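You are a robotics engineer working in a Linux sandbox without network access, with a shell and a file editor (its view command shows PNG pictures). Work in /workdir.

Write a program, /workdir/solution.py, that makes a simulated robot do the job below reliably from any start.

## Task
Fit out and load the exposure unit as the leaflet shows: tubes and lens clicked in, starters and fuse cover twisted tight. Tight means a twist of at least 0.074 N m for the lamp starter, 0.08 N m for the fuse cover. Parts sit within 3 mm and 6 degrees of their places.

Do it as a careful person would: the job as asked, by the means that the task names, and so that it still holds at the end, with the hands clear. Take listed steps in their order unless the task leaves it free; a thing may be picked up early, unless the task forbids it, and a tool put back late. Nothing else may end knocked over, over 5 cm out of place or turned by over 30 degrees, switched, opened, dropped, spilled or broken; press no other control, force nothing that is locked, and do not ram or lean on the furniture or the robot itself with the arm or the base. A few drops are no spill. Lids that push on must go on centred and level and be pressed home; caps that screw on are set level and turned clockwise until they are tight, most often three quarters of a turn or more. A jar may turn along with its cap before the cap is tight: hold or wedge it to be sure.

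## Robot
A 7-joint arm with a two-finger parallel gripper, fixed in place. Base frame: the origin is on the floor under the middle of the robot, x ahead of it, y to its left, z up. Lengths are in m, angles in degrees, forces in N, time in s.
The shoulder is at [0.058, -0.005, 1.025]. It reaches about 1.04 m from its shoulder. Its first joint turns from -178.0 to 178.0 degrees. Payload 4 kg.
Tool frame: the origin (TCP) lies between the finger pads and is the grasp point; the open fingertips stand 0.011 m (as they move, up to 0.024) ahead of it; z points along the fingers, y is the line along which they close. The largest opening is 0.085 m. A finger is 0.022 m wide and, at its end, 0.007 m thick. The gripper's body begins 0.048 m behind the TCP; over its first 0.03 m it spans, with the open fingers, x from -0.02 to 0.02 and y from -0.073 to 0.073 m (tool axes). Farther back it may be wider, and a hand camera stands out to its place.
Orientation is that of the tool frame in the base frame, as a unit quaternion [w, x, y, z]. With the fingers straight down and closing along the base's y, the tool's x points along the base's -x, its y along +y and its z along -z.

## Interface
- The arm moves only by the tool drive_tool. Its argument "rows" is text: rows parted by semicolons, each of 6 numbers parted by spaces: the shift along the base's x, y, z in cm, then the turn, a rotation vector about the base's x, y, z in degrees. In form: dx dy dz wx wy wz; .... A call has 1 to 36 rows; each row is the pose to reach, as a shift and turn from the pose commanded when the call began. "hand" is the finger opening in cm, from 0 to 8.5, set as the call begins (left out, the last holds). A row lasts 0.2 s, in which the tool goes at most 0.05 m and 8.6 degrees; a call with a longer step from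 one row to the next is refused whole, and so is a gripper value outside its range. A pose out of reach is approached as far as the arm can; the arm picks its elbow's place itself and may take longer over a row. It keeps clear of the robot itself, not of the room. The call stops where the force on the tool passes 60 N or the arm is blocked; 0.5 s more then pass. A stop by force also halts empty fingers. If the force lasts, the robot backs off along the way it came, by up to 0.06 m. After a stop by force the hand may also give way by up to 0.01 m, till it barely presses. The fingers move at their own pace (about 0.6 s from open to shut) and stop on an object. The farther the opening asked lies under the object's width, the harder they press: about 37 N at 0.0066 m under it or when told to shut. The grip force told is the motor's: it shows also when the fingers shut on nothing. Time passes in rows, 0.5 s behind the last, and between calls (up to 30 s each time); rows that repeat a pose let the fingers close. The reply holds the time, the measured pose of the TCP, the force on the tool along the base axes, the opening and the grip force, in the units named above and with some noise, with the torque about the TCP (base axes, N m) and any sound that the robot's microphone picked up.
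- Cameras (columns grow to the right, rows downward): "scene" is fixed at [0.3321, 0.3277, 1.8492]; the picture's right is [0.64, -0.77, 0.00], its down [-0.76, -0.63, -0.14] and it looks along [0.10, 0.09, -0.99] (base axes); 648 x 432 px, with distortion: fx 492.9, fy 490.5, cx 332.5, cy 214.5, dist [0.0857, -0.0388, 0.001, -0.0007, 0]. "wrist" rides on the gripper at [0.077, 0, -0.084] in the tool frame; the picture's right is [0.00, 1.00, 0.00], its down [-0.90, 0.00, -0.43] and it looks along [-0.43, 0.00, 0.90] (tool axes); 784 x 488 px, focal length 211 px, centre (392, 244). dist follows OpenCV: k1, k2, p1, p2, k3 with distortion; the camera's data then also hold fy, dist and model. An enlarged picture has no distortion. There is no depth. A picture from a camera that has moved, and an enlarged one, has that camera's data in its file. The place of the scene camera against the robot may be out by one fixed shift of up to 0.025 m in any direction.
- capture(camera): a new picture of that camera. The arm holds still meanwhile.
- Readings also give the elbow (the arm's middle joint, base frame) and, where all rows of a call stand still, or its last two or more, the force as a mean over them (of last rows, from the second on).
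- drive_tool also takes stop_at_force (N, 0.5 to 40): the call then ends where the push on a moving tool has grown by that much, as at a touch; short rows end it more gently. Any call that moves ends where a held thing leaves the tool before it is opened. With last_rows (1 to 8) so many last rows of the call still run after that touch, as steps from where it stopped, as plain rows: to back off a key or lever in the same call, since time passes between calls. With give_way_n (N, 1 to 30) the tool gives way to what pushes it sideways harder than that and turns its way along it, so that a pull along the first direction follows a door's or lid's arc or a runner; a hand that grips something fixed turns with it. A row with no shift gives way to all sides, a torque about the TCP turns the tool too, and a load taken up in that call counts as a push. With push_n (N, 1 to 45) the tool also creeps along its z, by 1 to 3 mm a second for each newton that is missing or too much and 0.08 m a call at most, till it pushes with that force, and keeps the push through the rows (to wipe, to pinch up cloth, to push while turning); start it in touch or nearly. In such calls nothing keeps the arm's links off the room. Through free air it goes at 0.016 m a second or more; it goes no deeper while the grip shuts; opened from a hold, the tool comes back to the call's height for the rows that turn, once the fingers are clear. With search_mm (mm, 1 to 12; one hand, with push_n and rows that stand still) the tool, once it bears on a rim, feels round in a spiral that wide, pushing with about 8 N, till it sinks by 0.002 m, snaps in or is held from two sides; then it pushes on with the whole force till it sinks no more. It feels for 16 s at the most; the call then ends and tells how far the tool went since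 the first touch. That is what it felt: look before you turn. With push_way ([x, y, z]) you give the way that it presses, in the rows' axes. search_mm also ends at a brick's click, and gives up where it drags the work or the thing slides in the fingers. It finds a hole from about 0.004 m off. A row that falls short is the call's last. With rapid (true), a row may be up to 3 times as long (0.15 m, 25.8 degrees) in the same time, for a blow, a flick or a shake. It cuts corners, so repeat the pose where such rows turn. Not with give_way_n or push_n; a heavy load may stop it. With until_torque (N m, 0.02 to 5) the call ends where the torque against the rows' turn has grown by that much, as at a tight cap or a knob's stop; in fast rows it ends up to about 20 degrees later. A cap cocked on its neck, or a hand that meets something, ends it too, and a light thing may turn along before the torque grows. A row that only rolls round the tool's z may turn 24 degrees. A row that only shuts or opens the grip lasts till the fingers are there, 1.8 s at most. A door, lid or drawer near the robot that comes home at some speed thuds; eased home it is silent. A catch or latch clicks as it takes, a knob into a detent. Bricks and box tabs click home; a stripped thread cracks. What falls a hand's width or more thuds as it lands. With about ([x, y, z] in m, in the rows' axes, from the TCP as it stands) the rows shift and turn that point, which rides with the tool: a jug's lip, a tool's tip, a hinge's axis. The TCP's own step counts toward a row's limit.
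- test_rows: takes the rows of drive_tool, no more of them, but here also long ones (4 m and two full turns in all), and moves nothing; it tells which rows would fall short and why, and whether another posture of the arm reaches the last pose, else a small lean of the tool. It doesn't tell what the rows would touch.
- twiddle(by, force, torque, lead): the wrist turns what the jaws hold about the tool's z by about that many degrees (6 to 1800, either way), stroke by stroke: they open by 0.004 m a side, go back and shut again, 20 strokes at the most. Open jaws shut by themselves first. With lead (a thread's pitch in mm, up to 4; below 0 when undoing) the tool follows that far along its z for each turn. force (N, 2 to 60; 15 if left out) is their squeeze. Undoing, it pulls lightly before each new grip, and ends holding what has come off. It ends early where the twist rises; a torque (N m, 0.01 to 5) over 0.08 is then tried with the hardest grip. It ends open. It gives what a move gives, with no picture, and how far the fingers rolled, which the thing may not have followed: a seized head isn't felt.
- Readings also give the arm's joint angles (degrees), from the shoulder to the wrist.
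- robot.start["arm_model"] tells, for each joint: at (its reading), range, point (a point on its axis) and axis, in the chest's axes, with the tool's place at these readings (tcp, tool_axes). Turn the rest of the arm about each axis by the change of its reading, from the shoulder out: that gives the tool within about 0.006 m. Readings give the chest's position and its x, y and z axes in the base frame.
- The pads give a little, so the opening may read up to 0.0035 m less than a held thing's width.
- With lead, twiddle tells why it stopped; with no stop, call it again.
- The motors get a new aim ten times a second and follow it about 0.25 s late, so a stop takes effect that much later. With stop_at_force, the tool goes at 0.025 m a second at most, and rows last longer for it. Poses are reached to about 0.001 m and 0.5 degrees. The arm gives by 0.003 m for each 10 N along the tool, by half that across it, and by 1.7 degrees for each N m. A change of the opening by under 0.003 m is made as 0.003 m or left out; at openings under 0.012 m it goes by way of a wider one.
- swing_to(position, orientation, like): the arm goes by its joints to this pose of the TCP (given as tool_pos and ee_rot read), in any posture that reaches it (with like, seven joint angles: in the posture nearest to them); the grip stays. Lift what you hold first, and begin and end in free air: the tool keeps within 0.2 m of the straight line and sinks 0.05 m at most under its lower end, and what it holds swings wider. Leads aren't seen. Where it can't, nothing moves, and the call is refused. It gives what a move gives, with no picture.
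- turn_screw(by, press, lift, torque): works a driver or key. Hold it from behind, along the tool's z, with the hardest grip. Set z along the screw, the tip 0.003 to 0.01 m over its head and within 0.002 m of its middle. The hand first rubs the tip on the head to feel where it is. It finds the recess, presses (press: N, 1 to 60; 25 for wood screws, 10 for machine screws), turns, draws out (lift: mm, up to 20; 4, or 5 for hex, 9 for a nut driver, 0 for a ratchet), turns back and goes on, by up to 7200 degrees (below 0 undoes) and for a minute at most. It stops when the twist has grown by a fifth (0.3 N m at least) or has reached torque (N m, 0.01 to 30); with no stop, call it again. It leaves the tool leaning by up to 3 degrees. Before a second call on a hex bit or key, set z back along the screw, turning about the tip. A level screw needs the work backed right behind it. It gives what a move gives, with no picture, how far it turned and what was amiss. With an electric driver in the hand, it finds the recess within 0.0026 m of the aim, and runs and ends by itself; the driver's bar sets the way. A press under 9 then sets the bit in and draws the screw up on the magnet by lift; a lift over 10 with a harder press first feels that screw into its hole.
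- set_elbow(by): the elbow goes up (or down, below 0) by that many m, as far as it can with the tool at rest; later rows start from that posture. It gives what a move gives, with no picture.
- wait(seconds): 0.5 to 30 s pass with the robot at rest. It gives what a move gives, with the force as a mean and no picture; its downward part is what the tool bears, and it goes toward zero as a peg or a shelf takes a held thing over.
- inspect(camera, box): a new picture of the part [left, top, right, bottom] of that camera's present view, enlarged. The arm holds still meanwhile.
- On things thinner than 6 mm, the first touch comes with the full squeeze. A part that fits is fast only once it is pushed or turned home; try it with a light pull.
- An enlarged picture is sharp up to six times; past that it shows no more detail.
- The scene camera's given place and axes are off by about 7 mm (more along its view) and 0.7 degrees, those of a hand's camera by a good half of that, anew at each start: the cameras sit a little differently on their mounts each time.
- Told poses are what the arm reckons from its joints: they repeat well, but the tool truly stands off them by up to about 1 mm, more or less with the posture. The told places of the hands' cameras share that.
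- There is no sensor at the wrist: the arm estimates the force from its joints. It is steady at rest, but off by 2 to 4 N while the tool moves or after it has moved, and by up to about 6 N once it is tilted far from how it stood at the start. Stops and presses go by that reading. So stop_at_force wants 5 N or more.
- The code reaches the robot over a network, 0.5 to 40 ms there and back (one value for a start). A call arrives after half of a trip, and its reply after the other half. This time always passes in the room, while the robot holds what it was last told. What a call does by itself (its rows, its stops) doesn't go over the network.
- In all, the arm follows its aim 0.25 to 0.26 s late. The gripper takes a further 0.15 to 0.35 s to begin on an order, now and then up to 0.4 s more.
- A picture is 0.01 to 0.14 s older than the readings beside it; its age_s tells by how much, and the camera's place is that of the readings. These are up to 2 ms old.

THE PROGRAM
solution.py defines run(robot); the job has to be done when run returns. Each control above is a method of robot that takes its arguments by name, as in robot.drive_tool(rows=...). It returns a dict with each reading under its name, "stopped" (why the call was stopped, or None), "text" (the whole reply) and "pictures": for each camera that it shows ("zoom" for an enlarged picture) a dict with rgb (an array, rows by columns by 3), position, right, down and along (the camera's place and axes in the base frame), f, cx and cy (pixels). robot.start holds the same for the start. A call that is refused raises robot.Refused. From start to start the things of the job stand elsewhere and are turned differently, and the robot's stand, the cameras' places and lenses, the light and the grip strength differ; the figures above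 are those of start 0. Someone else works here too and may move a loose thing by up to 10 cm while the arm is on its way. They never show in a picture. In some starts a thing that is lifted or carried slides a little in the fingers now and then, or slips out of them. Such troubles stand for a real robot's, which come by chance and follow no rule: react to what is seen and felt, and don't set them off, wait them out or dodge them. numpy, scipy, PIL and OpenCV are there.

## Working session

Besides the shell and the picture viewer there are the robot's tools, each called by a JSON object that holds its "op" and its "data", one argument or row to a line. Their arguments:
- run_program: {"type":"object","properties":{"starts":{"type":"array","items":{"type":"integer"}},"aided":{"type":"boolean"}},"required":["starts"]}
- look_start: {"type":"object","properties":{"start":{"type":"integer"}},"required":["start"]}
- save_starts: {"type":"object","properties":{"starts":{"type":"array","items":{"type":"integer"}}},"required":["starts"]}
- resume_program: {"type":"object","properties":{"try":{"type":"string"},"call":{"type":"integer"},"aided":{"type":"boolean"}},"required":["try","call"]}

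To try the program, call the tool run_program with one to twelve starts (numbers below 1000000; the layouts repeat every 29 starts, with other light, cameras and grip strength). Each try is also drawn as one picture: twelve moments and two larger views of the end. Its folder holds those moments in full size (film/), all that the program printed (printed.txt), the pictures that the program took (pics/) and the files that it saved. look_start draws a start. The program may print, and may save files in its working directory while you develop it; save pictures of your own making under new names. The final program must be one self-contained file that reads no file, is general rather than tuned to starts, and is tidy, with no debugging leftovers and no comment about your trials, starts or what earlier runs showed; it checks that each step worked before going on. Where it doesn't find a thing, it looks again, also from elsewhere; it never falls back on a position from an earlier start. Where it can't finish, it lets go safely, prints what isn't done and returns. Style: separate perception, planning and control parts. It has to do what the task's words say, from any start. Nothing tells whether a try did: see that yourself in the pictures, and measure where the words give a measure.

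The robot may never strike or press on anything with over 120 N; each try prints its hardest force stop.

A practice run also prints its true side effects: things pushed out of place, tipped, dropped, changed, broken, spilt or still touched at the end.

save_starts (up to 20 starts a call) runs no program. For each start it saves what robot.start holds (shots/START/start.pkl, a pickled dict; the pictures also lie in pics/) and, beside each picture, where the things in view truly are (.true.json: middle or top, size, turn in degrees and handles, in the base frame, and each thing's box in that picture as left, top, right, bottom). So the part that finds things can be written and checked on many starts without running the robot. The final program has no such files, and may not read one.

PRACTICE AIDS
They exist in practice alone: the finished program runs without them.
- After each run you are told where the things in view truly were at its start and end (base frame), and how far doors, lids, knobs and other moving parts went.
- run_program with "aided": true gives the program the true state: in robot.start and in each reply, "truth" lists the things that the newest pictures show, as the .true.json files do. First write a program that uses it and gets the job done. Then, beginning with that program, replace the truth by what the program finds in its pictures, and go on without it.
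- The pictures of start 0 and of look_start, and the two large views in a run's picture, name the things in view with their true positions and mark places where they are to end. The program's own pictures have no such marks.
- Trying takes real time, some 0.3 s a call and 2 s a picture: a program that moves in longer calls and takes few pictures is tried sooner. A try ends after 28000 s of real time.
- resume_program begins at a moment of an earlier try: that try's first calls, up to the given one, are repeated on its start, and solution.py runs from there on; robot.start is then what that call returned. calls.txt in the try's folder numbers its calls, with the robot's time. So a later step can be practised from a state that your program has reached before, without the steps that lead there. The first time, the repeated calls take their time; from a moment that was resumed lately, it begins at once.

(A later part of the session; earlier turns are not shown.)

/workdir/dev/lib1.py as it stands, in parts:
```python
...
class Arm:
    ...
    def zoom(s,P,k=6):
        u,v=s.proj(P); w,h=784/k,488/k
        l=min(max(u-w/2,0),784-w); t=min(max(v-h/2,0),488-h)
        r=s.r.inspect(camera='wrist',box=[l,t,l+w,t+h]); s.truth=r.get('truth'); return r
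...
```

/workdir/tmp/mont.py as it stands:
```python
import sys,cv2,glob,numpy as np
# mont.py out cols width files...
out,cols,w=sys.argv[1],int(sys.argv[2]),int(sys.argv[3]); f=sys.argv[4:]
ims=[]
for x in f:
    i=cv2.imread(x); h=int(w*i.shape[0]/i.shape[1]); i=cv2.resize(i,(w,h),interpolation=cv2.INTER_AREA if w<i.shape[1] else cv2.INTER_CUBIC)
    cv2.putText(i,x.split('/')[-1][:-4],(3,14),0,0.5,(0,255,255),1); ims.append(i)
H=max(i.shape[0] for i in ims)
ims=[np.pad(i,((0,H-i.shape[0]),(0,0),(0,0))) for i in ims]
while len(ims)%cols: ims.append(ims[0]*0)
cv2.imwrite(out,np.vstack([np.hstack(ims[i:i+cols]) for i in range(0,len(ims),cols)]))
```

View /workdir/tmp/m.png

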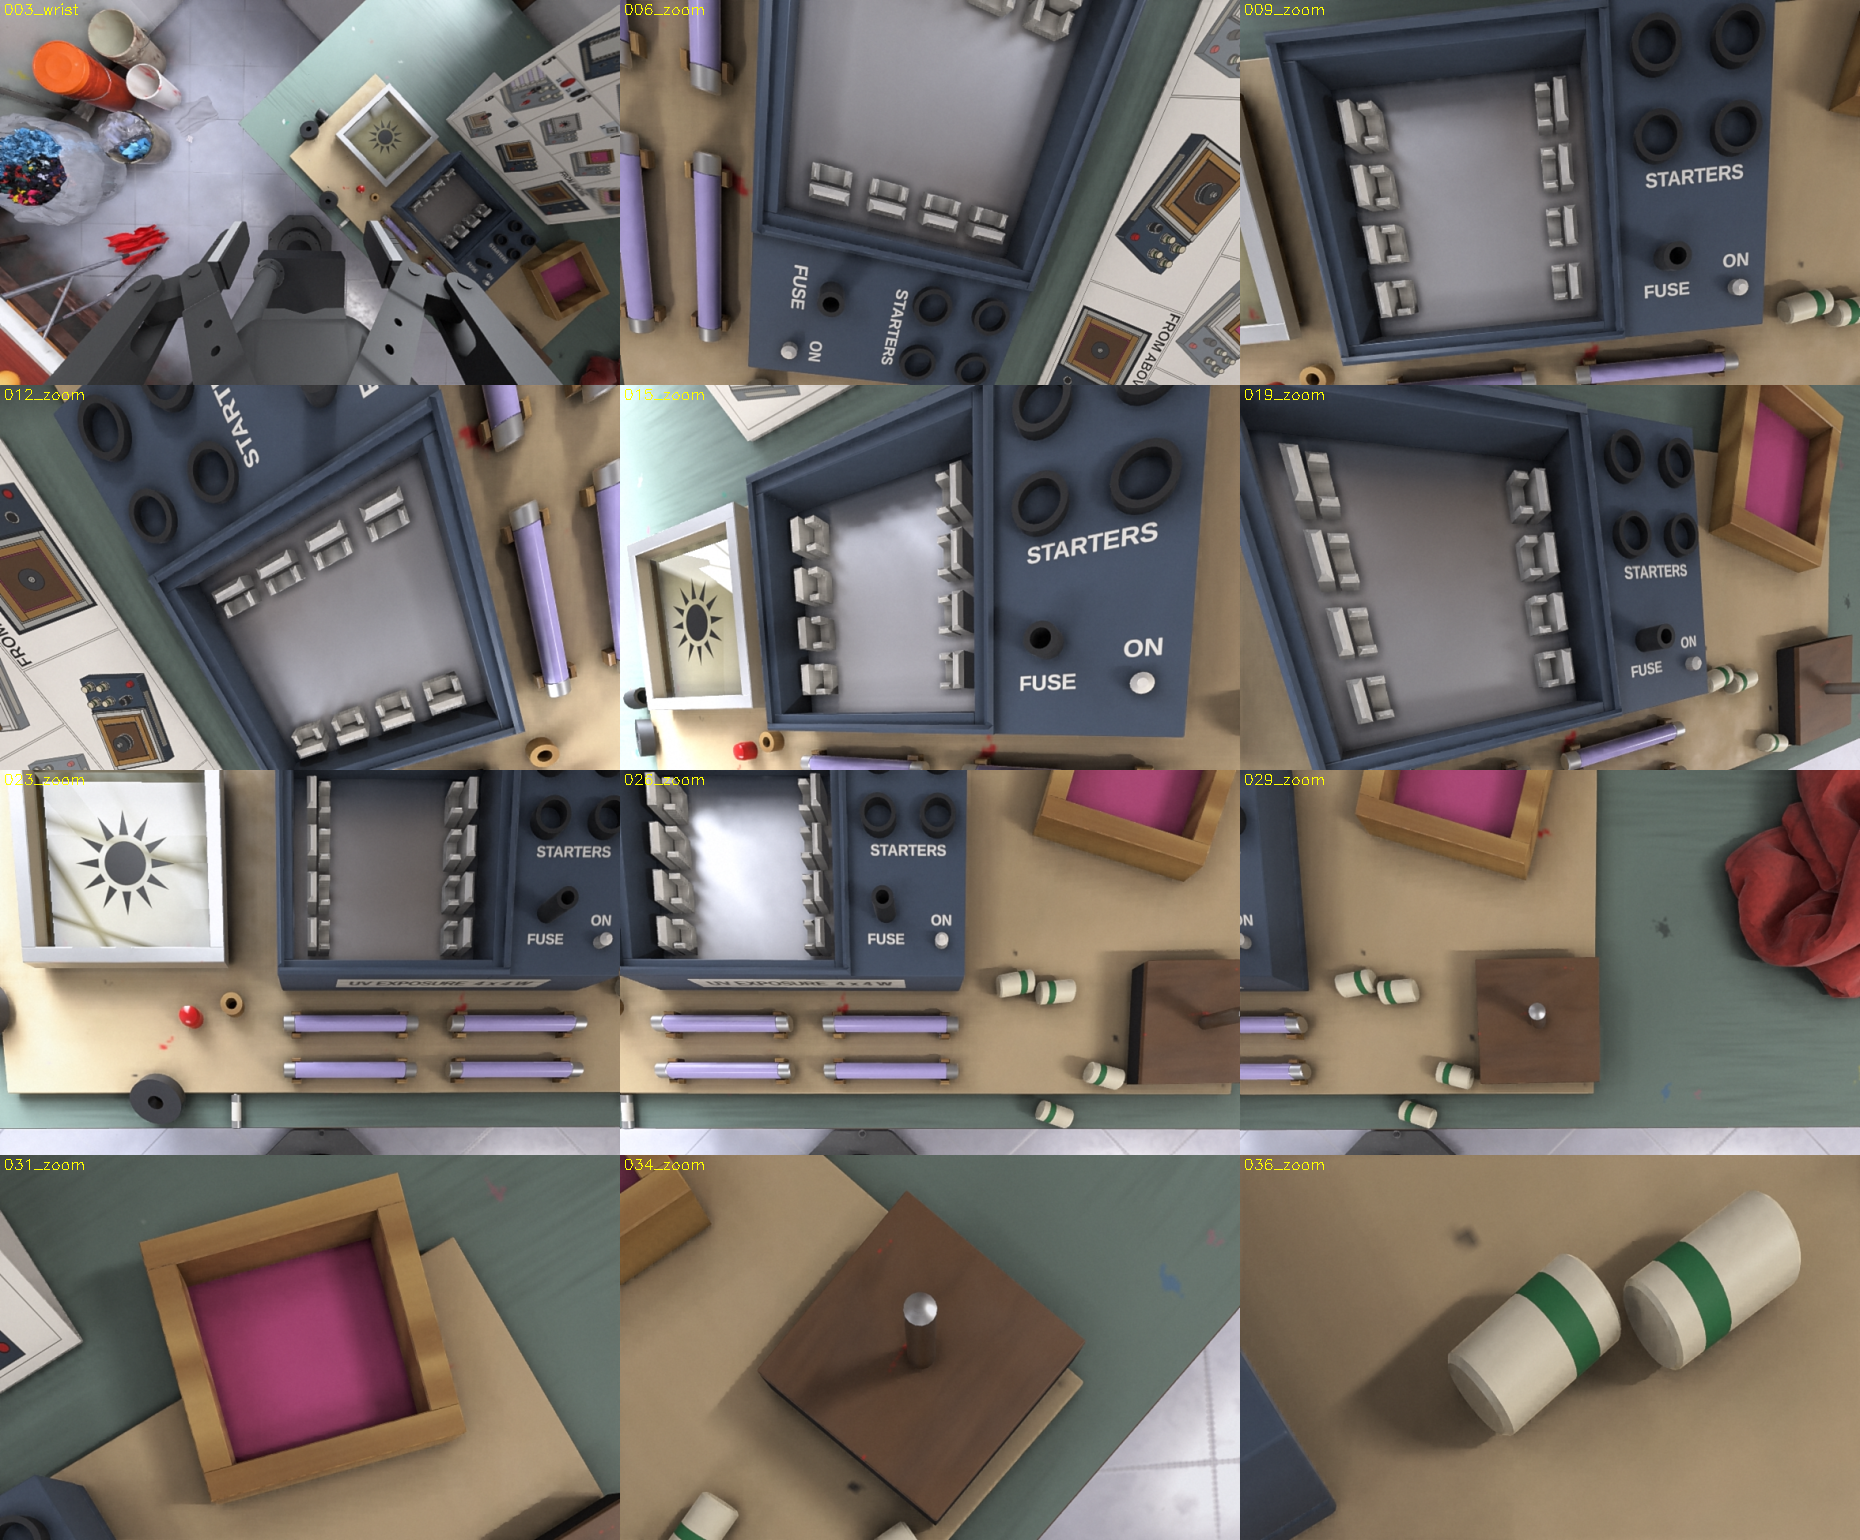

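View /workdir/tmp/m2.png

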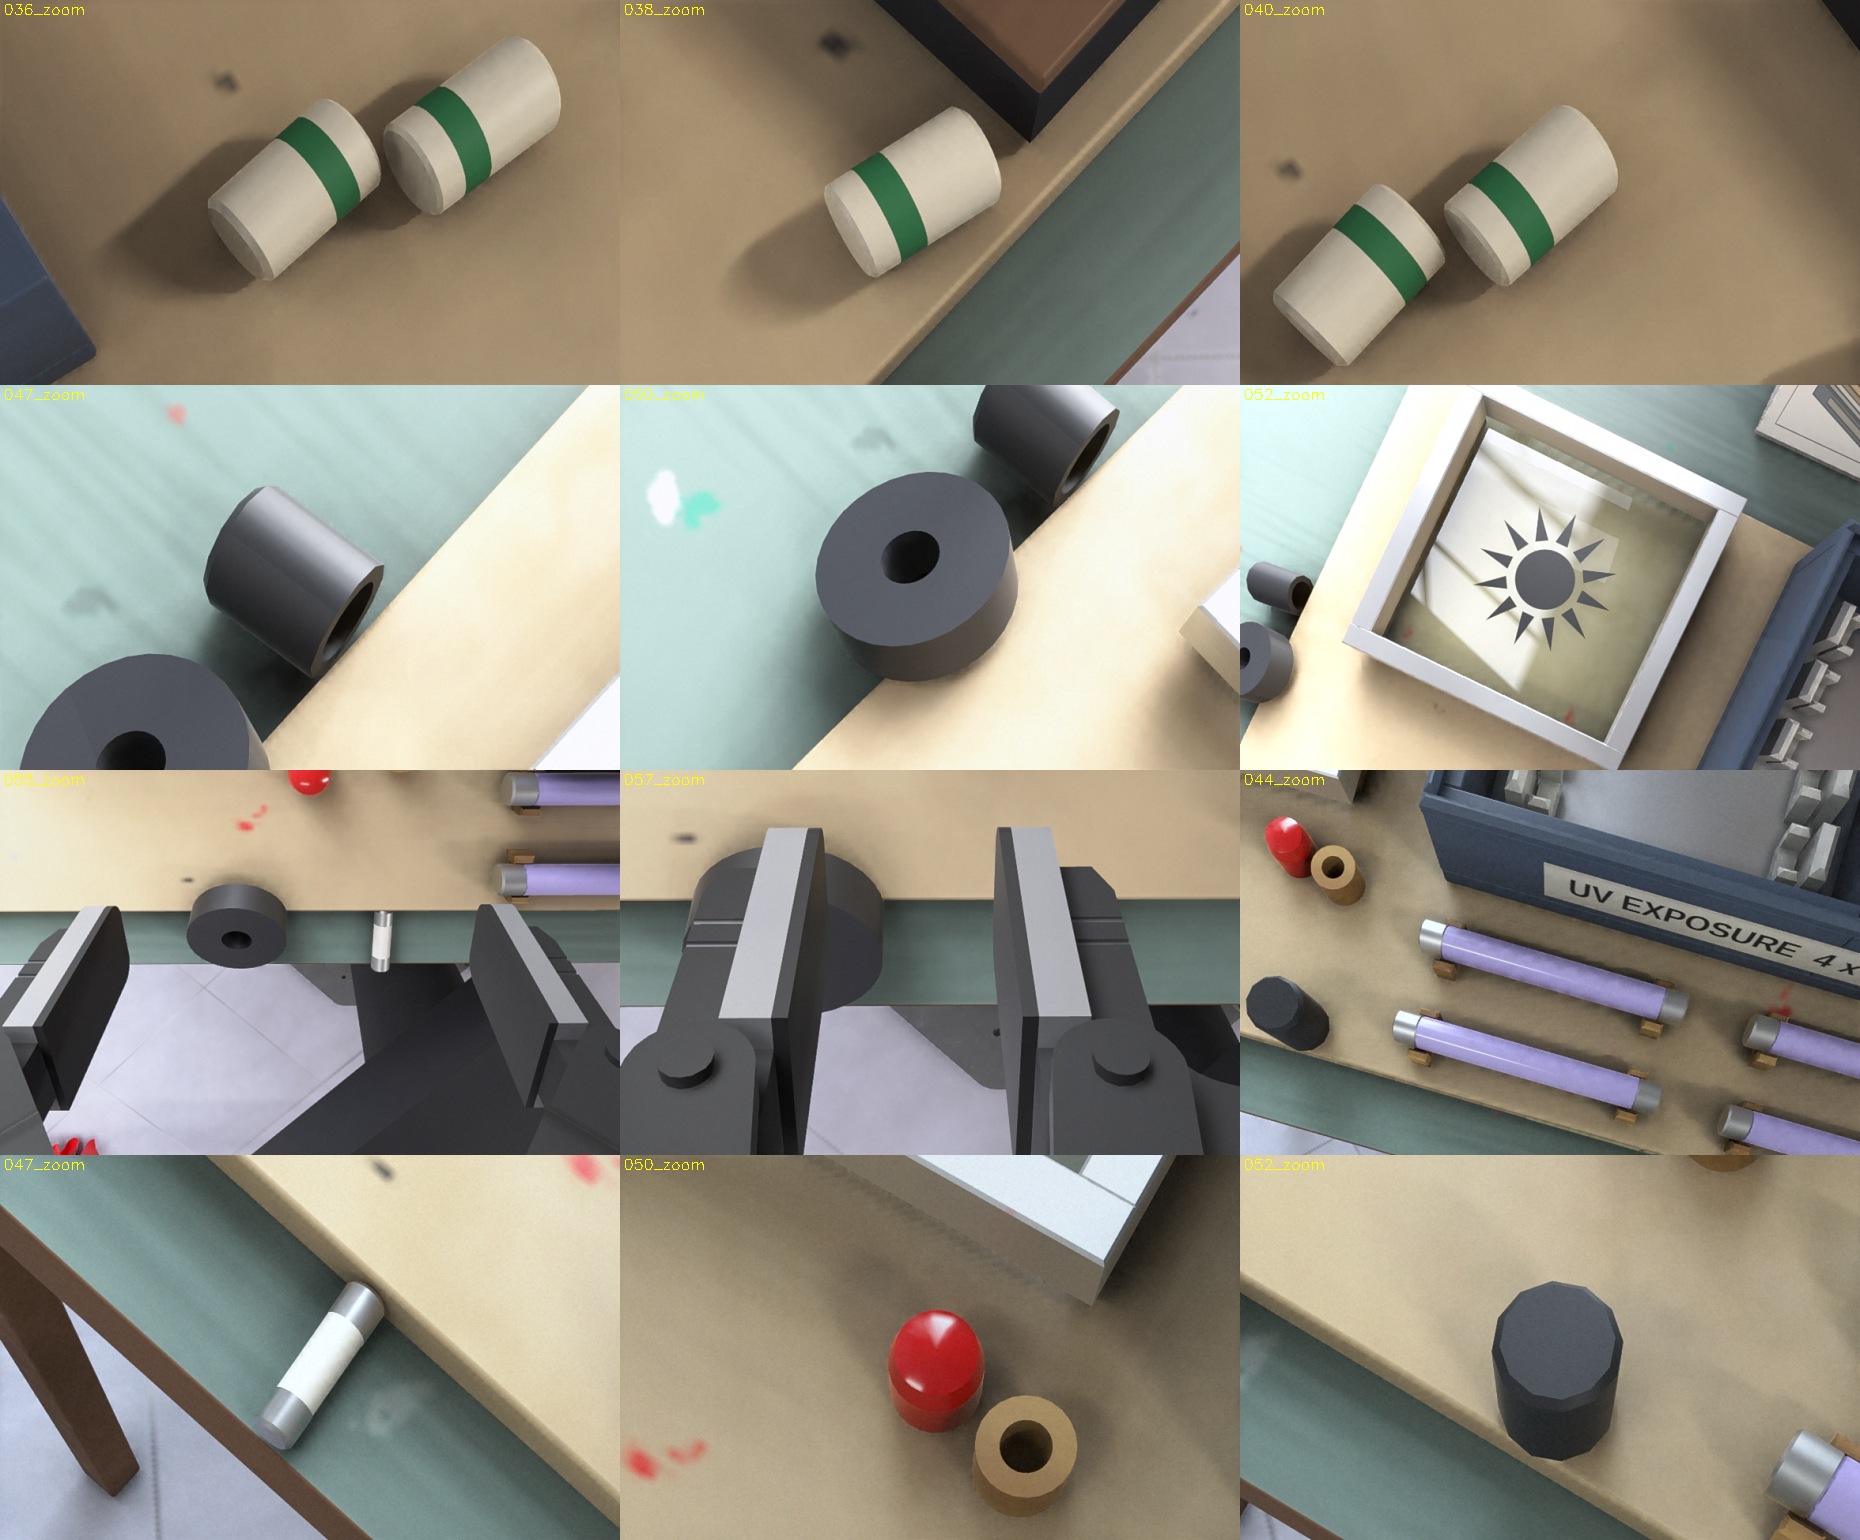

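View /workdir/tmp/a.png

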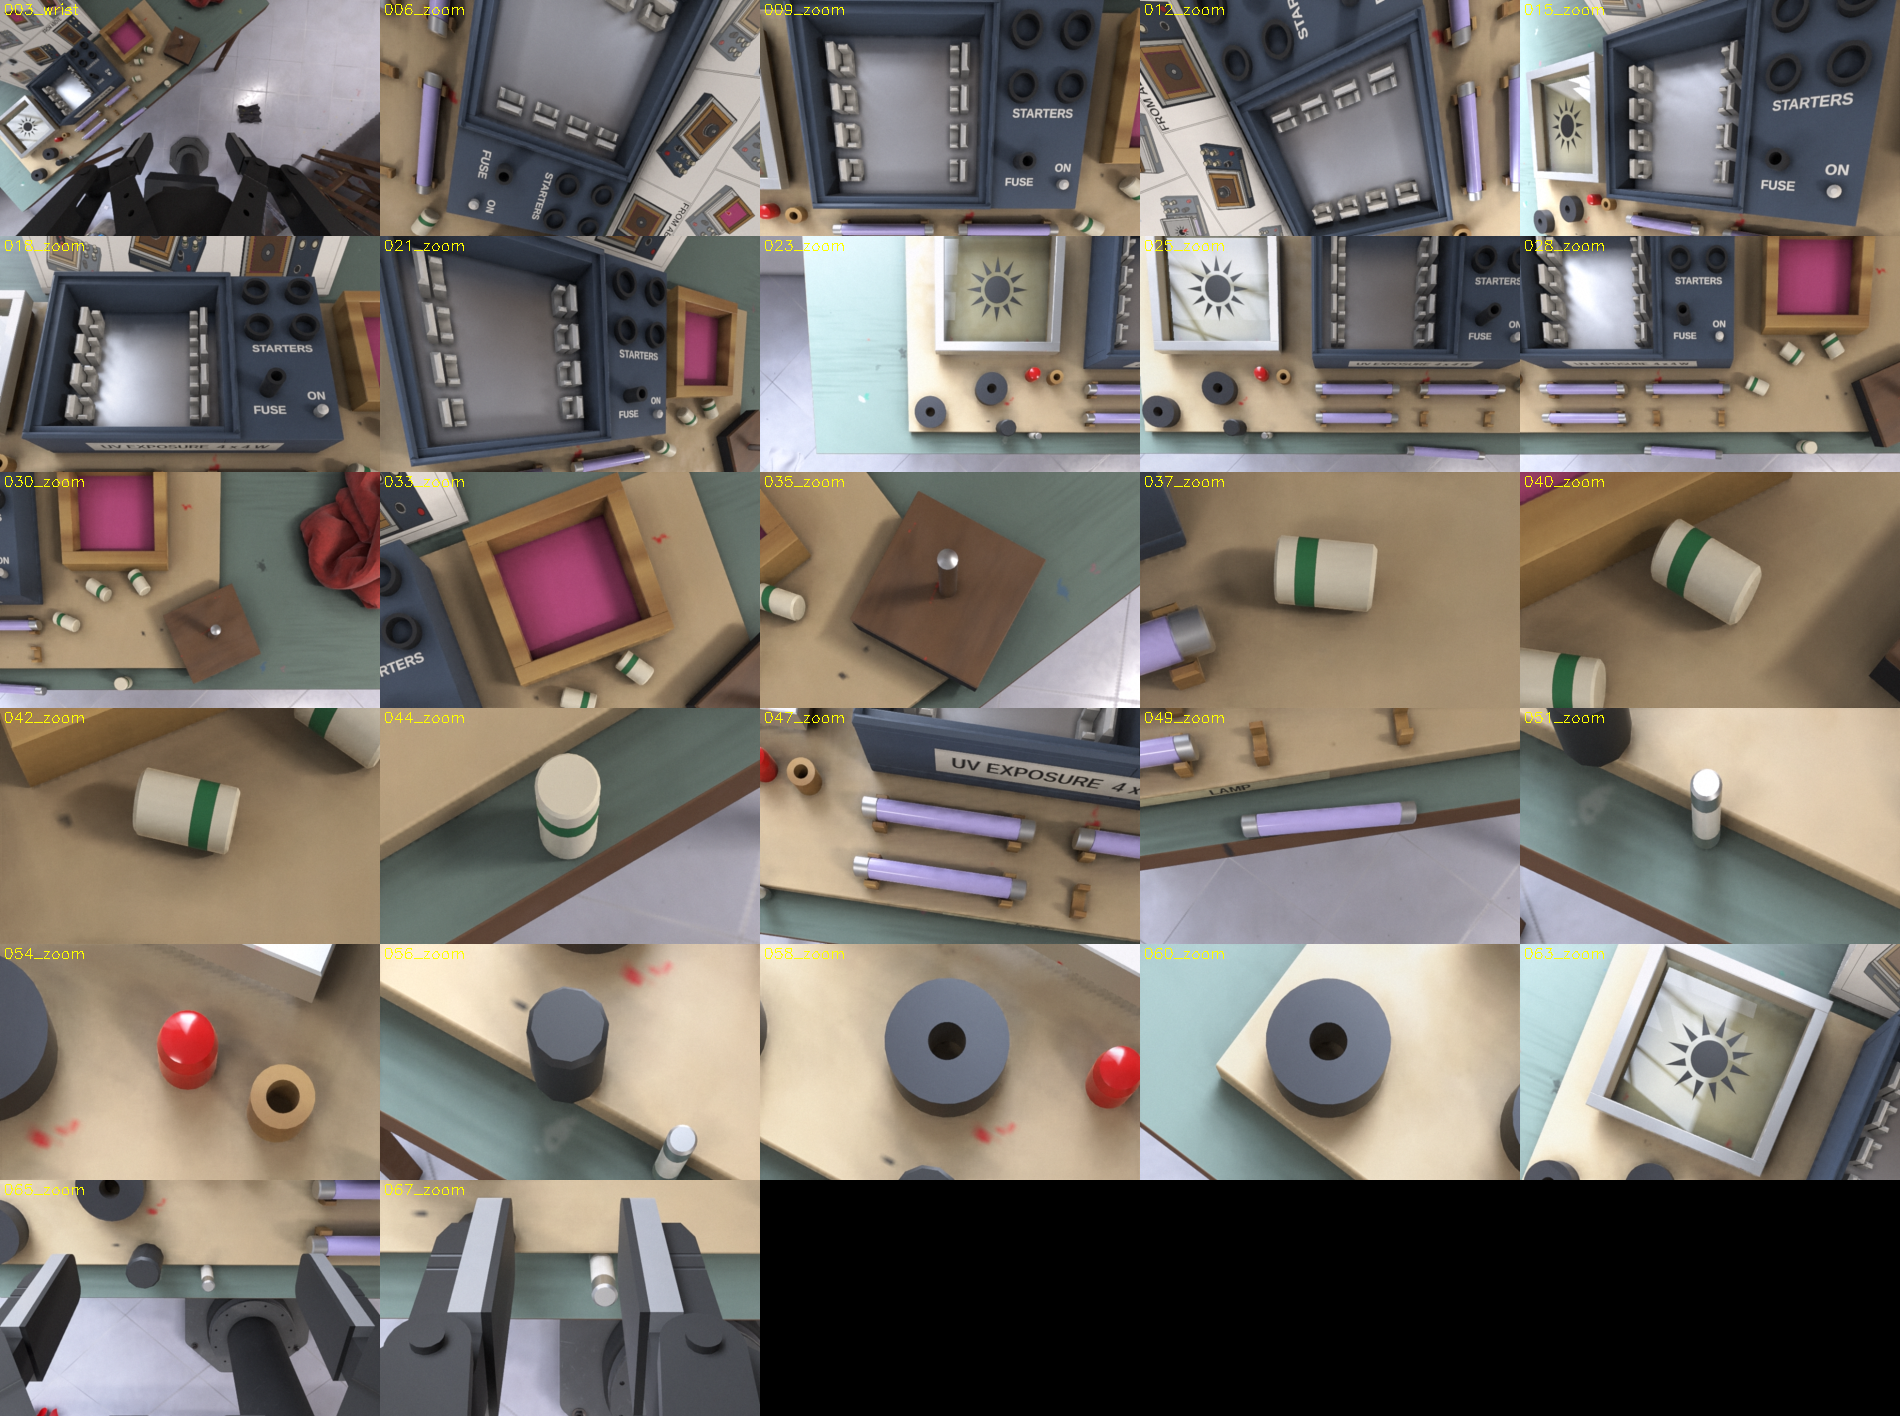

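View /workdir/tmp/b.png

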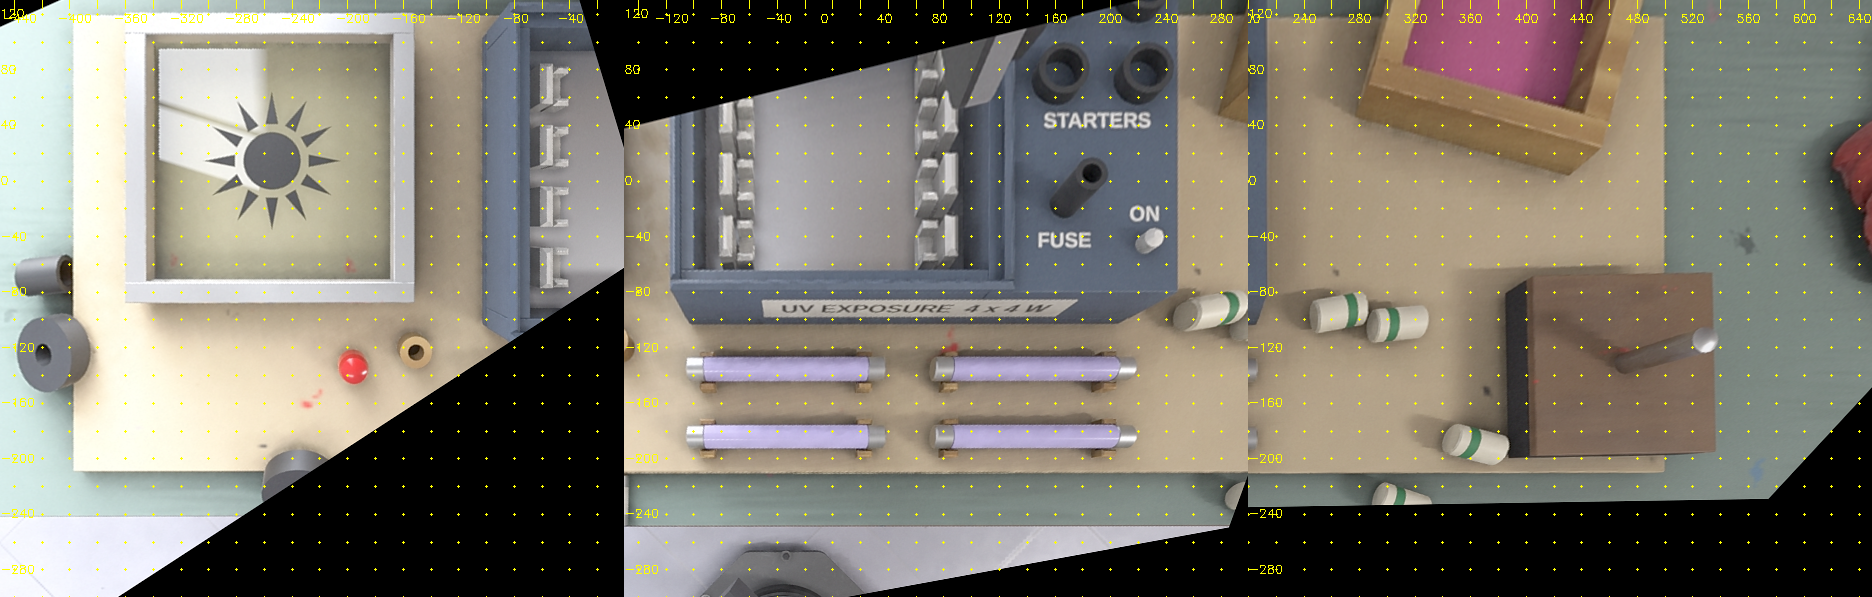

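```bash
cd /workdir && cat runs/011_start8/pics/036_zoom.json; echo; cat runs/011_start8/pics/000_scene.json; echo; python - <<'E'
import json,numpy as np,pickle
s=pickle.load(open('shots/3/start.pkl','rb')); print(s.keys(), s['pictures']['scene'].keys(), s['pictures']['wrist'].keys())
for k in range(29):
    th=json.load(open(f'shots/{k}/pics/000_scene.true.json'))['things']
    g=[t for t in th if t['name']=='glass top'][0]; a=np.radians(g['yaw']); B=np.array([[np.cos(a),-np.sin(a)],[np.sin(a),np.cos(a)]]); o=np.array(g['centre'][:2])+B@[.2543,-.0124]
    f=lambda n:[(round(np.hypot(t['centre'][0]-.06,t['centre'][1]),2),round((t['yaw']-g['yaw']+180)%360-180)) for t in th if t['name']==n]
    r=lambda u,v: round(float(np.hypot(*(o+B@[u,v]-[.06,0]))),2)
    print(k,len(th),g['yaw'],'sh',(B.T@([.06,0]-o)).round(2),'well',r(0,0),'sock',r(.181,.075),'post',r(.136,-.05),'stub',r(.185,-.075),'scr',*[tuple(map(float,x)) for x in f('coated screen')+f('pressure pad')+f('glass top')],[float(x[0]) for x in f('ring weight')+f('lamp starter')])
print(th[0])
E
```

```text
{"position": [0.4421, 0.0944, 0.9811], "right": [0.2387, -0.9711, 0.0052], "down": [-0.9711, -0.2387, 0.0061], "along": [-0.0046, -0.0064, -1.0], "f": 1266.7, "cx": 391.1, "cy": 849.5, "age_s": 0.031}
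{"position": [0.3768, -0.1098, 1.8566], "right": [0.9878, -0.1557, 0.0], "down": [-0.1463, -0.928, -0.3426], "along": [0.0533, 0.3384, -0.9395], "f": 507.6, "cx": 332.5, "cy": 214.5, "fy": 505.1, "dist": [0.0857, -0.0388, 0.001, -0.0007, 0], "model": "radial", "age_s": 0.027}
dict_keys(['stopped', 'text', 't', 'tool_pos', 'ee_rot', 'wrist_force', 'wrist_torque', 'gripper_width', 'gripper_force', 'joint angles', 'elbow', 'chest position', 'chest axes', 'pictures', 'arm_model']) dict_keys(['position', 'right', 'down', 'along', 'f', 'cx', 'cy', 'fy', 'dist', 'model', 'age_s', 'rgb']) dict_keys(['position', 'right', 'down', 'along', 'f', 'cx', 'cy', 'age_s', 'rgb'])
0 16 -45.0 sh [ 0.05 -0.72] well 0.73 sock 0.81 post 0.68 stub 0.66 scr (0.81, 0.0) (0.71, -156.0) (0.8, 0.0) [0.66, 0.69, 0.62, 0.72, 0.69, 0.56]
1 16 -45.0 sh [ 0.05 -0.67] well 0.68 sock 0.76 post 0.63 stub 0.61 scr (0.81, 97.0) (0.65, -103.0) (0.75, 0.0) [0.58, 0.62, 0.74, 0.61, 0.48, 0.65]
2 16 -45.0 sh [ 0.   -0.62] well 0.62 sock 0.72 post 0.59 stub 0.58 scr (0.79, 85.0) (0.67, 89.0) (0.69, 0.0) [0.51, 0.6, 0.58, 0.62, 0.49, 0.56]
3 16 -45.0 sh [ 0.05 -0.62] well 0.63 sock 0.71 post 0.58 stub 0.57 scr (0.71, 0.0) (0.59, -158.0) (0.71, 0.0) [0.58, 0.62, 0.58, 0.48, 0.71, 0.49]
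4 16 -45.0 sh [ 0.   -0.62] well 0.62 sock 0.72 post 0.59 stub 0.58 scr (0.73, 0.0) (0.68, -116.0) (0.69, 0.0) [0.54, 0.57, 0.54, 0.51, 0.79, 0.51]
5 16 -45.0 sh [ 0.05 -0.67] well 0.68 sock 0.76 post 0.63 stub 0.61 scr (0.76, 0.0) (0.65, -162.0) (0.75, 0.0) [0.61, 0.64, 0.48, 0.57, 0.5, 0.5]
6 16 -45.0 sh [ 0.   -0.67] well 0.67 sock 0.77 post 0.64 stub 0.63 scr (0.78, 0.0) (0.7, -177.0) (0.73, 0.0) [0.59, 0.7, 0.57, 0.64, 0.55, 0.78]
7 16 -45.0 sh [ 0.   -0.57] well 0.57 sock 0.67 post 0.54 stub 0.53 scr (0.69, 0.0) (0.69, 89.0) (0.64, 0.0) [0.5, 0.56, 0.58, 0.6, 0.57, 0.45]
8 16 -45.0 sh [ 0.   -0.52] well 0.52 sock 0.62 post 0.49 stub 0.48 scr (0.73, 164.0) (0.58, -179.0) (0.59, 0.0) [0.39, 0.58, 0.5, 0.48, 0.51, 0.42]
9 16 -90.0 sh [-0.09 -0.51] well 0.51 sock 0.64 post 0.51 stub 0.51 scr (0.68, 0.0) (0.65, -22.0) (0.54, 0.0) [0.34, 0.56, 0.52, 0.48, 0.48, 0.74]
10 16 -45.0 sh [-0.1  -0.52] well 0.53 sock 0.66 post 0.53 stub 0.53 scr (0.7, 0.0) (0.7, -74.0) (0.56, 0.0) [0.41, 0.42, 0.56, 0.57, 0.47, 0.51]
11 16 -45.0 sh [-0.05 -0.57] well 0.58 sock 0.69 post 0.55 stub 0.55 scr (0.71, 0.0) (0.64, 0.0) (0.62, 0.0) [0.48, 0.54, 0.55, 0.56, 0.6, 0.76]
12 16 -135.0 sh [-0.13 -0.62] well 0.64 sock 0.77 post 0.63 stub 0.63 scr (0.87, -70.0) (0.8, 1.0) (0.65, 0.0) [0.45, 0.52, 0.64, 0.7, 0.59, 0.69]
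13 16 -45.0 sh [-0.1  -0.67] well 0.68 sock 0.8 post 0.67 stub 0.66 scr (0.87, -93.0) (0.71, 179.0) (0.7, 0.0) [0.51, 0.61, 0.75, 0.56, 0.67, 0.72]
14 16 -45.0 sh [ 0.05 -0.52] well 0.53 sock 0.61 post 0.48 stub 0.47 scr (0.62, 0.0) (0.53, 0.0) (0.62, 0.0) [0.49, 0.61, 0.41, 0.44, 0.51, 0.43]
15 16 -45.0 sh [ 0.05 -0.57] well 0.58 sock 0.66 post 0.53 stub 0.52 scr (0.76, 13.0) (0.66, -105.0) (0.66, 0.0) [0.57, 0.65, 0.64, 0.46, 0.48, 0.55]
16 16 -45.0 sh [ 0.05 -0.57] well 0.58 sock 0.66 post 0.53 stub 0.52 scr (0.67, 0.0) (0.64, -147.0) (0.66, 0.0) [0.52, 0.57, 0.47, 0.52, 0.47, 0.38]
17 16 -90.0 sh [ 0.06 -0.66] well 0.66 sock 0.74 post 0.61 stub 0.59 scr (0.74, 0.0) (0.67, -25.0) (0.74, 0.0) [0.6, 0.66, 0.45, 0.6, 0.52, 0.58]
18 16 -45.0 sh [-0.1  -0.62] well 0.63 sock 0.75 post 0.62 stub 0.62 scr (0.76, -97.0) (0.74, 7.0) (0.66, 0.0) [0.49, 0.55, 0.54, 0.67, 0.57, 0.63]
19 16 -45.0 sh [ 0.1  -0.62] well 0.63 sock 0.7 post 0.57 stub 0.56 scr (0.69, 0.0) (0.59, -49.0) (0.73, 0.0) [0.65, 0.73, 0.54, 0.57, 0.44, 0.5]
20 16 -45.0 sh [ 0.   -0.62] well 0.62 sock 0.72 post 0.59 stub 0.58 scr (0.73, 0.0) (0.65, 105.0) (0.69, 0.0) [0.54, 0.6, 0.76, 0.49, 0.54, 0.55]
21 16 -90.0 sh [ 0.06 -0.61] well 0.61 sock 0.69 post 0.56 stub 0.55 scr (0.69, 0.0) (0.58, 90.0) (0.69, 0.0) [0.59, 0.68, 0.69, 0.55, 0.58, 0.49]
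22 16 -90.0 sh [-0.04 -0.56] well 0.56 sock 0.67 post 0.54 stub 0.53 scr (0.7, 0.0) (0.65, -52.0) (0.61, 0.0) [0.48, 0.63, 0.76, 0.56, 0.49, 0.58]
23 16 -45.0 sh [ 0.05 -0.57] well 0.58 sock 0.66 post 0.53 stub 0.52 scr (0.74, -91.0) (0.51, 88.0) (0.66, 0.0) [0.45, 0.56, 0.52, 0.66, 0.42, 0.67]
24 16 -45.0 sh [ 0.   -0.57] well 0.57 sock 0.67 post 0.54 stub 0.53 scr (0.69, 0.0) (0.64, 82.0) (0.64, 0.0) [0.65, 0.48, 0.54, 0.56, 0.59, 0.53]
25 16 -45.0 sh [ 0.05 -0.62] well 0.63 sock 0.71 post 0.58 stub 0.57 scr (0.71, 0.0) (0.66, -23.0) (0.71, 0.0) [0.47, 0.61, 0.74, 0.54, 0.55, 0.47]
26 16 -45.0 sh [-0.1  -0.52] well 0.53 sock 0.66 post 0.53 stub 0.53 scr (0.7, 0.0) (0.64, -91.0) (0.56, 0.0) [0.44, 0.55, 0.48, 0.61, 0.54, 0.74]
27 16 -45.0 sh [-0.05 -0.57] well 0.58 sock 0.69 post 0.55 stub 0.55 scr (0.71, 0.0) (0.64, -23.0) (0.62, 0.0) [0.42, 0.47, 0.49, 0.74, 0.6, 0.54]
28 16 -45.0 sh [ 0.05 -0.62] well 0.63 sock 0.71 post 0.58 stub 0.57 scr (0.77, 164.0) (0.63, 8.0) (0.71, 0.0) [0.56, 0.65, 0.55, 0.56, 0.51, 0.43]
{'name': 'ring weight', 'centre': [0.188, 0.547, 0.76], 'size': [0.052, 0.052, 0.016], 'yaw': -151.0, 'tilt': 0, 'foot_top_z': [0.752, 0.768], 'box': [175, 207, 202, 233]}
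```

```bash
mkdir -p /workdir/src && cd /workdir && cat > src/a_geometry.py <<'E'
"""Fits out and loads the UV exposure unit.

Lengths are in mm and angles in degrees; poses are 4 x 4 matrices in the robot's base frame.
The file has five parts: geometry, models, perception, planning and control.
"""
import cv2
import numpy as np
from scipy.spatial.transform import Rotation

# =====================================================================================
# Geometry
# =====================================================================================

X, Y, Z = np.eye(3)


def shift(*vector):
    T = np.eye(4)
    T[:3, 3] = np.ravel(vector)
    return T


def spin(vector, about=(0, 0, 0)):
    """Turn by a rotation vector about a point."""
    T = np.eye(4)
    T[:3, :3] = Rotation.from_rotvec(np.radians(vector)).as_matrix()
    T[:3, 3] = about - T[:3, :3] @ about
    return T


def frame(x, y, z, origin):
    T = shift(origin)
    T[:3, :3] = Rotation.from_matrix(np.column_stack([x, y, z])).as_matrix()
    return T


def inverse(T):
    return np.linalg.inv(T)


def apply(T, points):
    return np.asarray(points) @ T[:3, :3].T + T[:3, 3]


def place(T):
    return T[:3, 3]


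def length(vectors):
    return np.linalg.norm(vectors, axis=-1)


def normed(vectors):
    return vectors / np.maximum(length(vectors), 1e-9)[..., None]


def heading(vector):
    return np.degrees(np.arctan2(vector[1], vector[0]))


def angle(a, b):
    return np.degrees(np.arccos(np.clip(normed(a) @ normed(b), -1, 1)))


def wrapped(degrees, period=360):
    return (degrees + period / 2) % period - period / 2


def step_between(A, B):
    """Shift and rotation vector that lead from pose A to pose B."""
    turn = Rotation.from_matrix(B[:3, :3] @ A[:3, :3].T).as_rotvec()
    return np.r_[place(B) - place(A), np.degrees(turn)]


def stepped(T, step):
    return shift(step[:3]) @ spin(step[3:], place(T)) @ T


def aligning(a, b, about):
    """Shortest turn about a point that takes direction a to direction b."""
    return spin(normed(np.cross(a, b)) * angle(a, b), about)


def grid(*axes):
    return np.stack(np.meshgrid(*axes, indexing='ij'), -1).reshape(-1, len(axes))


def spaced(low, high, spacing):
    return np.linspace(low, high, int(np.ceil((high - low) / spacing - 1e-9)) + 1)


class Solid:
    """A box or an upright cylinder, for collisions and for what hides what."""

    def __init__(self, pose, half, is_round=False):
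        self.pose, self.half, self.is_round = pose, np.array(half, float), is_round

    @staticmethod
    def box(x, y, z):
        low, high = np.sort([x, y, z]).T
        return Solid(shift((low + high) / 2), (high - low) / 2)

    @staticmethod
    def post(radius, z, at=(0, 0)):
        return Solid(shift(*at, np.mean(z)), (radius, radius, (z[1] - z[0]) / 2), True)

    def moved(self, T):
        return Solid(T @ self.pose, self.half, self.is_round)

    def grown(self, margin):
        return Solid(self.pose, np.maximum(self.half + margin, 0.01), self.is_round)

    def local(self, points):
        return (points - place(self.pose)) @ self.pose[:3, :3]

    def distance(self, points):
        """Signed distance of points from the surface."""
        p = np.abs(self.local(points))
        x, y, z = p[..., 0] - self.half[0], p[..., 1] - self.half[1], p[..., 2] - self.half[2]
        if self.is_round:
            x, y = np.hypot(p[..., 0], p[..., 1]) - self.half[0], -1e3
        outside = np.sqrt(np.maximum(x, 0) ** 2 + np.maximum(y, 0) ** 2 + np.maximum(z, 0) ** 2)
        return outside + np.minimum(np.maximum(np.maximum(x, y), z), 0)

    def entry(self, eye, points):
        """Share of the way from the eye to each point at which the ray enters; inf if it misses."""
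        o = self.local(eye)
        d = self.local(points) - o + 1e-9
        ends = (-self.half - o) / d, (self.half - o) / d
        first, last = np.minimum(*ends).max(-1), np.maximum(*ends).min(-1)
        if self.is_round:
            a, b = (d[..., :2] ** 2).sum(-1), (d[..., :2] * o[..., :2]).sum(-1)
            root = np.sqrt(np.maximum(b * b - a * ((o[..., :2] ** 2).sum(-1) - self.half[0] ** 2), 0))
            first, last = np.maximum(first, (-b - root) / a), np.minimum(last, (root - b) / a)
        return np.where((first < last - 1e-9) & (last > 0), first, np.inf)

    def shell(self, spacing):
        """Points spread over the surface."""
        if self.is_round:
            rim = spaced(0, 2 * np.pi, spacing / self.half[0])[1:]
            r, a, z = np.vstack([grid(self.half[:1], rim, spaced(-self.half[2], self.half[2], spacing)),
                                 grid(spaced(0, self.half[0], spacing)[:-1], rim[::2], self.half[2] * np.r_[-1, 1])]).T
            points = np.column_stack([r * np.cos(a), r * np.sin(a), z])
        else:
            points = grid(*(spaced(-h, h, spacing) for h in self.half))
            points = points[(np.abs(points) > self.half - 1e-6).any(1)]
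        return apply(self.pose, points)


def moved(solids, T):
    return [solid.moved(T) for solid in solids]


def hidden(eye, points, solids):
    result = np.zeros(points.shape[:-1], bool)
    for solid in solids:
        result |= solid.entry(eye, points) < 1
    return result


def gap(points, solids):
    """Smallest distance between the points (last axis but one) and the solids."""
    result = np.full(points.shape[:-2], 1e3)
    for solid in solids:
        result = np.minimum(result, solid.distance(points).min(-1))
    return result


def sweep(profile, sides=48, at=(0, 0), stretch=(0, 0), spacing=2.0):
    """Samples a surface made by sweeping a profile round the z axis.

    A profile row is (half width, z, paint of the band up to the next row); it runs up the outside.
    Four sides give a box, widened by stretch. Returns edge rows (point, tangent times length,
    the two face normals, whether it shows between two visible faces) and patches (point, normal,
    area, paint).
    """
    around = (np.arange(sides) - 0.5) * 2 * np.pi / sides
    corner = np.column_stack([np.cos(around), np.sin(around)]) / (np.cos(np.pi / 4) if sides == 4 else 1)
    rings = [np.column_stack([corner * (np.array(stretch) + row[0]) + at, np.full(sides, row[1])]) for row in profile]
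    facing = np.column_stack([np.cos(around + np.pi / sides), np.sin(around + np.pi / sides)])
    normals = [normed(np.column_stack([facing * (b[1] - a[1]), np.full(sides, a[0] - b[0])]))
               for a, b in zip(profile, profile[1:])]
    edges, patches = [], []

    def add_edge(a, b, one, other, marked):
        count = max(1, round(length(b - a) / spacing))
        edges.extend(np.r_[a + (b - a) * (k + 0.5) / count, (b - a) / count, one, other, marked] for k in range(count))

    for k, normal in enumerate(normals):
        low, high = rings[k], rings[k + 1]
        low_next, high_next = np.roll(low, -1, 0), np.roll(high, -1, 0)
        for i in range(sides):
            if k > 0:
                marked = profile[k][2] != profile[k - 1][2] or normal[i] @ normals[k - 1][i] < 0.5
                add_edge(low[i], low_next[i], normal[i], normals[k - 1][i], marked)
            if abs(normal[i, 2]) < 0.9:
                add_edge(low[i], high[i], normal[i], normal[i - 1], normal[i] @ normal[i - 1] < 0.5)
            rows = max(1, round(length(high[i] - low[i]) / spacing))
            for s in (np.arange(rows) + 0.5) / rows:
                a, b = low[i] + s * (high[i] - low[i]), low_next[i] + s * (high_next[i] - low_next[i])
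                count = max(1, round(length(b - a) / spacing))
                area = length(b - a) / count * length(high[i] - low[i]) / rows
                patches.extend(np.r_[a + (b - a) * (j + 0.5) / count, normal[i], area, profile[k][2]]
                               for j in range(count))
    return np.array(edges), np.array(patches)


class Shape:
    """How a rigid thing looks (swept surfaces) and the room that it takes (solids)."""

    def __init__(self, surfaces, solids):
        self.edges, self.patches = (np.vstack(rows) for rows in zip(*surfaces))
        self.solids = solids

    def outline(self, pose, eye):
        """Points and tangents of the edges that show from the eye."""
        eye, e = apply(inverse(pose), eye), self.edges
        sight = eye - e[:, :3]
        one, other = (sight * e[:, 6:9]).sum(1) > 0, (sight * e[:, 9:12]).sum(1) > 0
        e = e[(one != other) | (one & (e[:, 12] > 0))]
        e = e[~hidden(eye, e[:, :3], self.cores())]
        return apply(pose, e[:, :3]), e[:, 3:6] @ pose[:3, :3].T

    def skin(self, pose, eye):
        """Points, apparent areas and paints of the patches that show from the eye."""
        eye, p = apply(inverse(pose), eye), self.patches
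        facing = (normed(eye - p[:, :3]) * p[:, 3:6]).sum(1)
        keep = (facing > 0.15) & (p[:, 7] != ANY)
        keep[keep] = ~hidden(eye, p[keep, :3], self.cores())
        return apply(pose, p[keep, :3]), (facing * p[:, 6])[keep], p[keep, 7].astype(int)

    def cores(self):
        return [solid.grown(-1.2) for solid in self.solids] if len(self.solids) > 1 else []


E
cat > src/b_models.py <<'E'
# =====================================================================================
# Models. The bench frame has its origin in the middle of the lamp well, level with the board's top;
# x runs toward the control panel and y toward the leaflet.
# =====================================================================================

ANY, CREAM, GREEN, VIOLET, RED, PINK, BROWN, WOOD, DARK, METAL, WHITE, BLUE = range(12)

SOCKETS = [(181, 75), (131, 75), (181, 25), (131, 25)]
POST, STUB, HOLDER = (136, -50), (185, -75), (-152, -125)
CLIP_ROWS = [60, 20, -20, -60]
TABLE, WELL, PANEL = -12, 8, 48


def unit_shape():
    surfaces = [sweep([(104, 0, BLUE), (104, PANEL, BLUE), (0, PANEL, BLUE)], 4, (51, 0), (51, 0), 4)]
    surfaces[0] = surfaces[0][0], surfaces[0][1][surfaces[0][1][:, 0] > 104]
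    return surfaces
E
cat > tmp/t0.py <<'E'
import json,glob,cv2,numpy as np
fs=sorted(glob.glob('runs/006_start8/pics/*zoom.png')); print(len(fs))
E
python tmp/mont.py tmp/m.png 2 940 runs/011_start8/pics/015_zoom.png runs/010_start0/pics/018_zoom.png runs/011_start8/pics/009_zoom.png runs/011_start8/pics/012_zoom.png; ls runs/005_start11/pics/*.png | wc -l; python tmp/mont.py tmp/m2.png 4 470 runs/005_start11/pics/*zoom.png
```

```text
23
```

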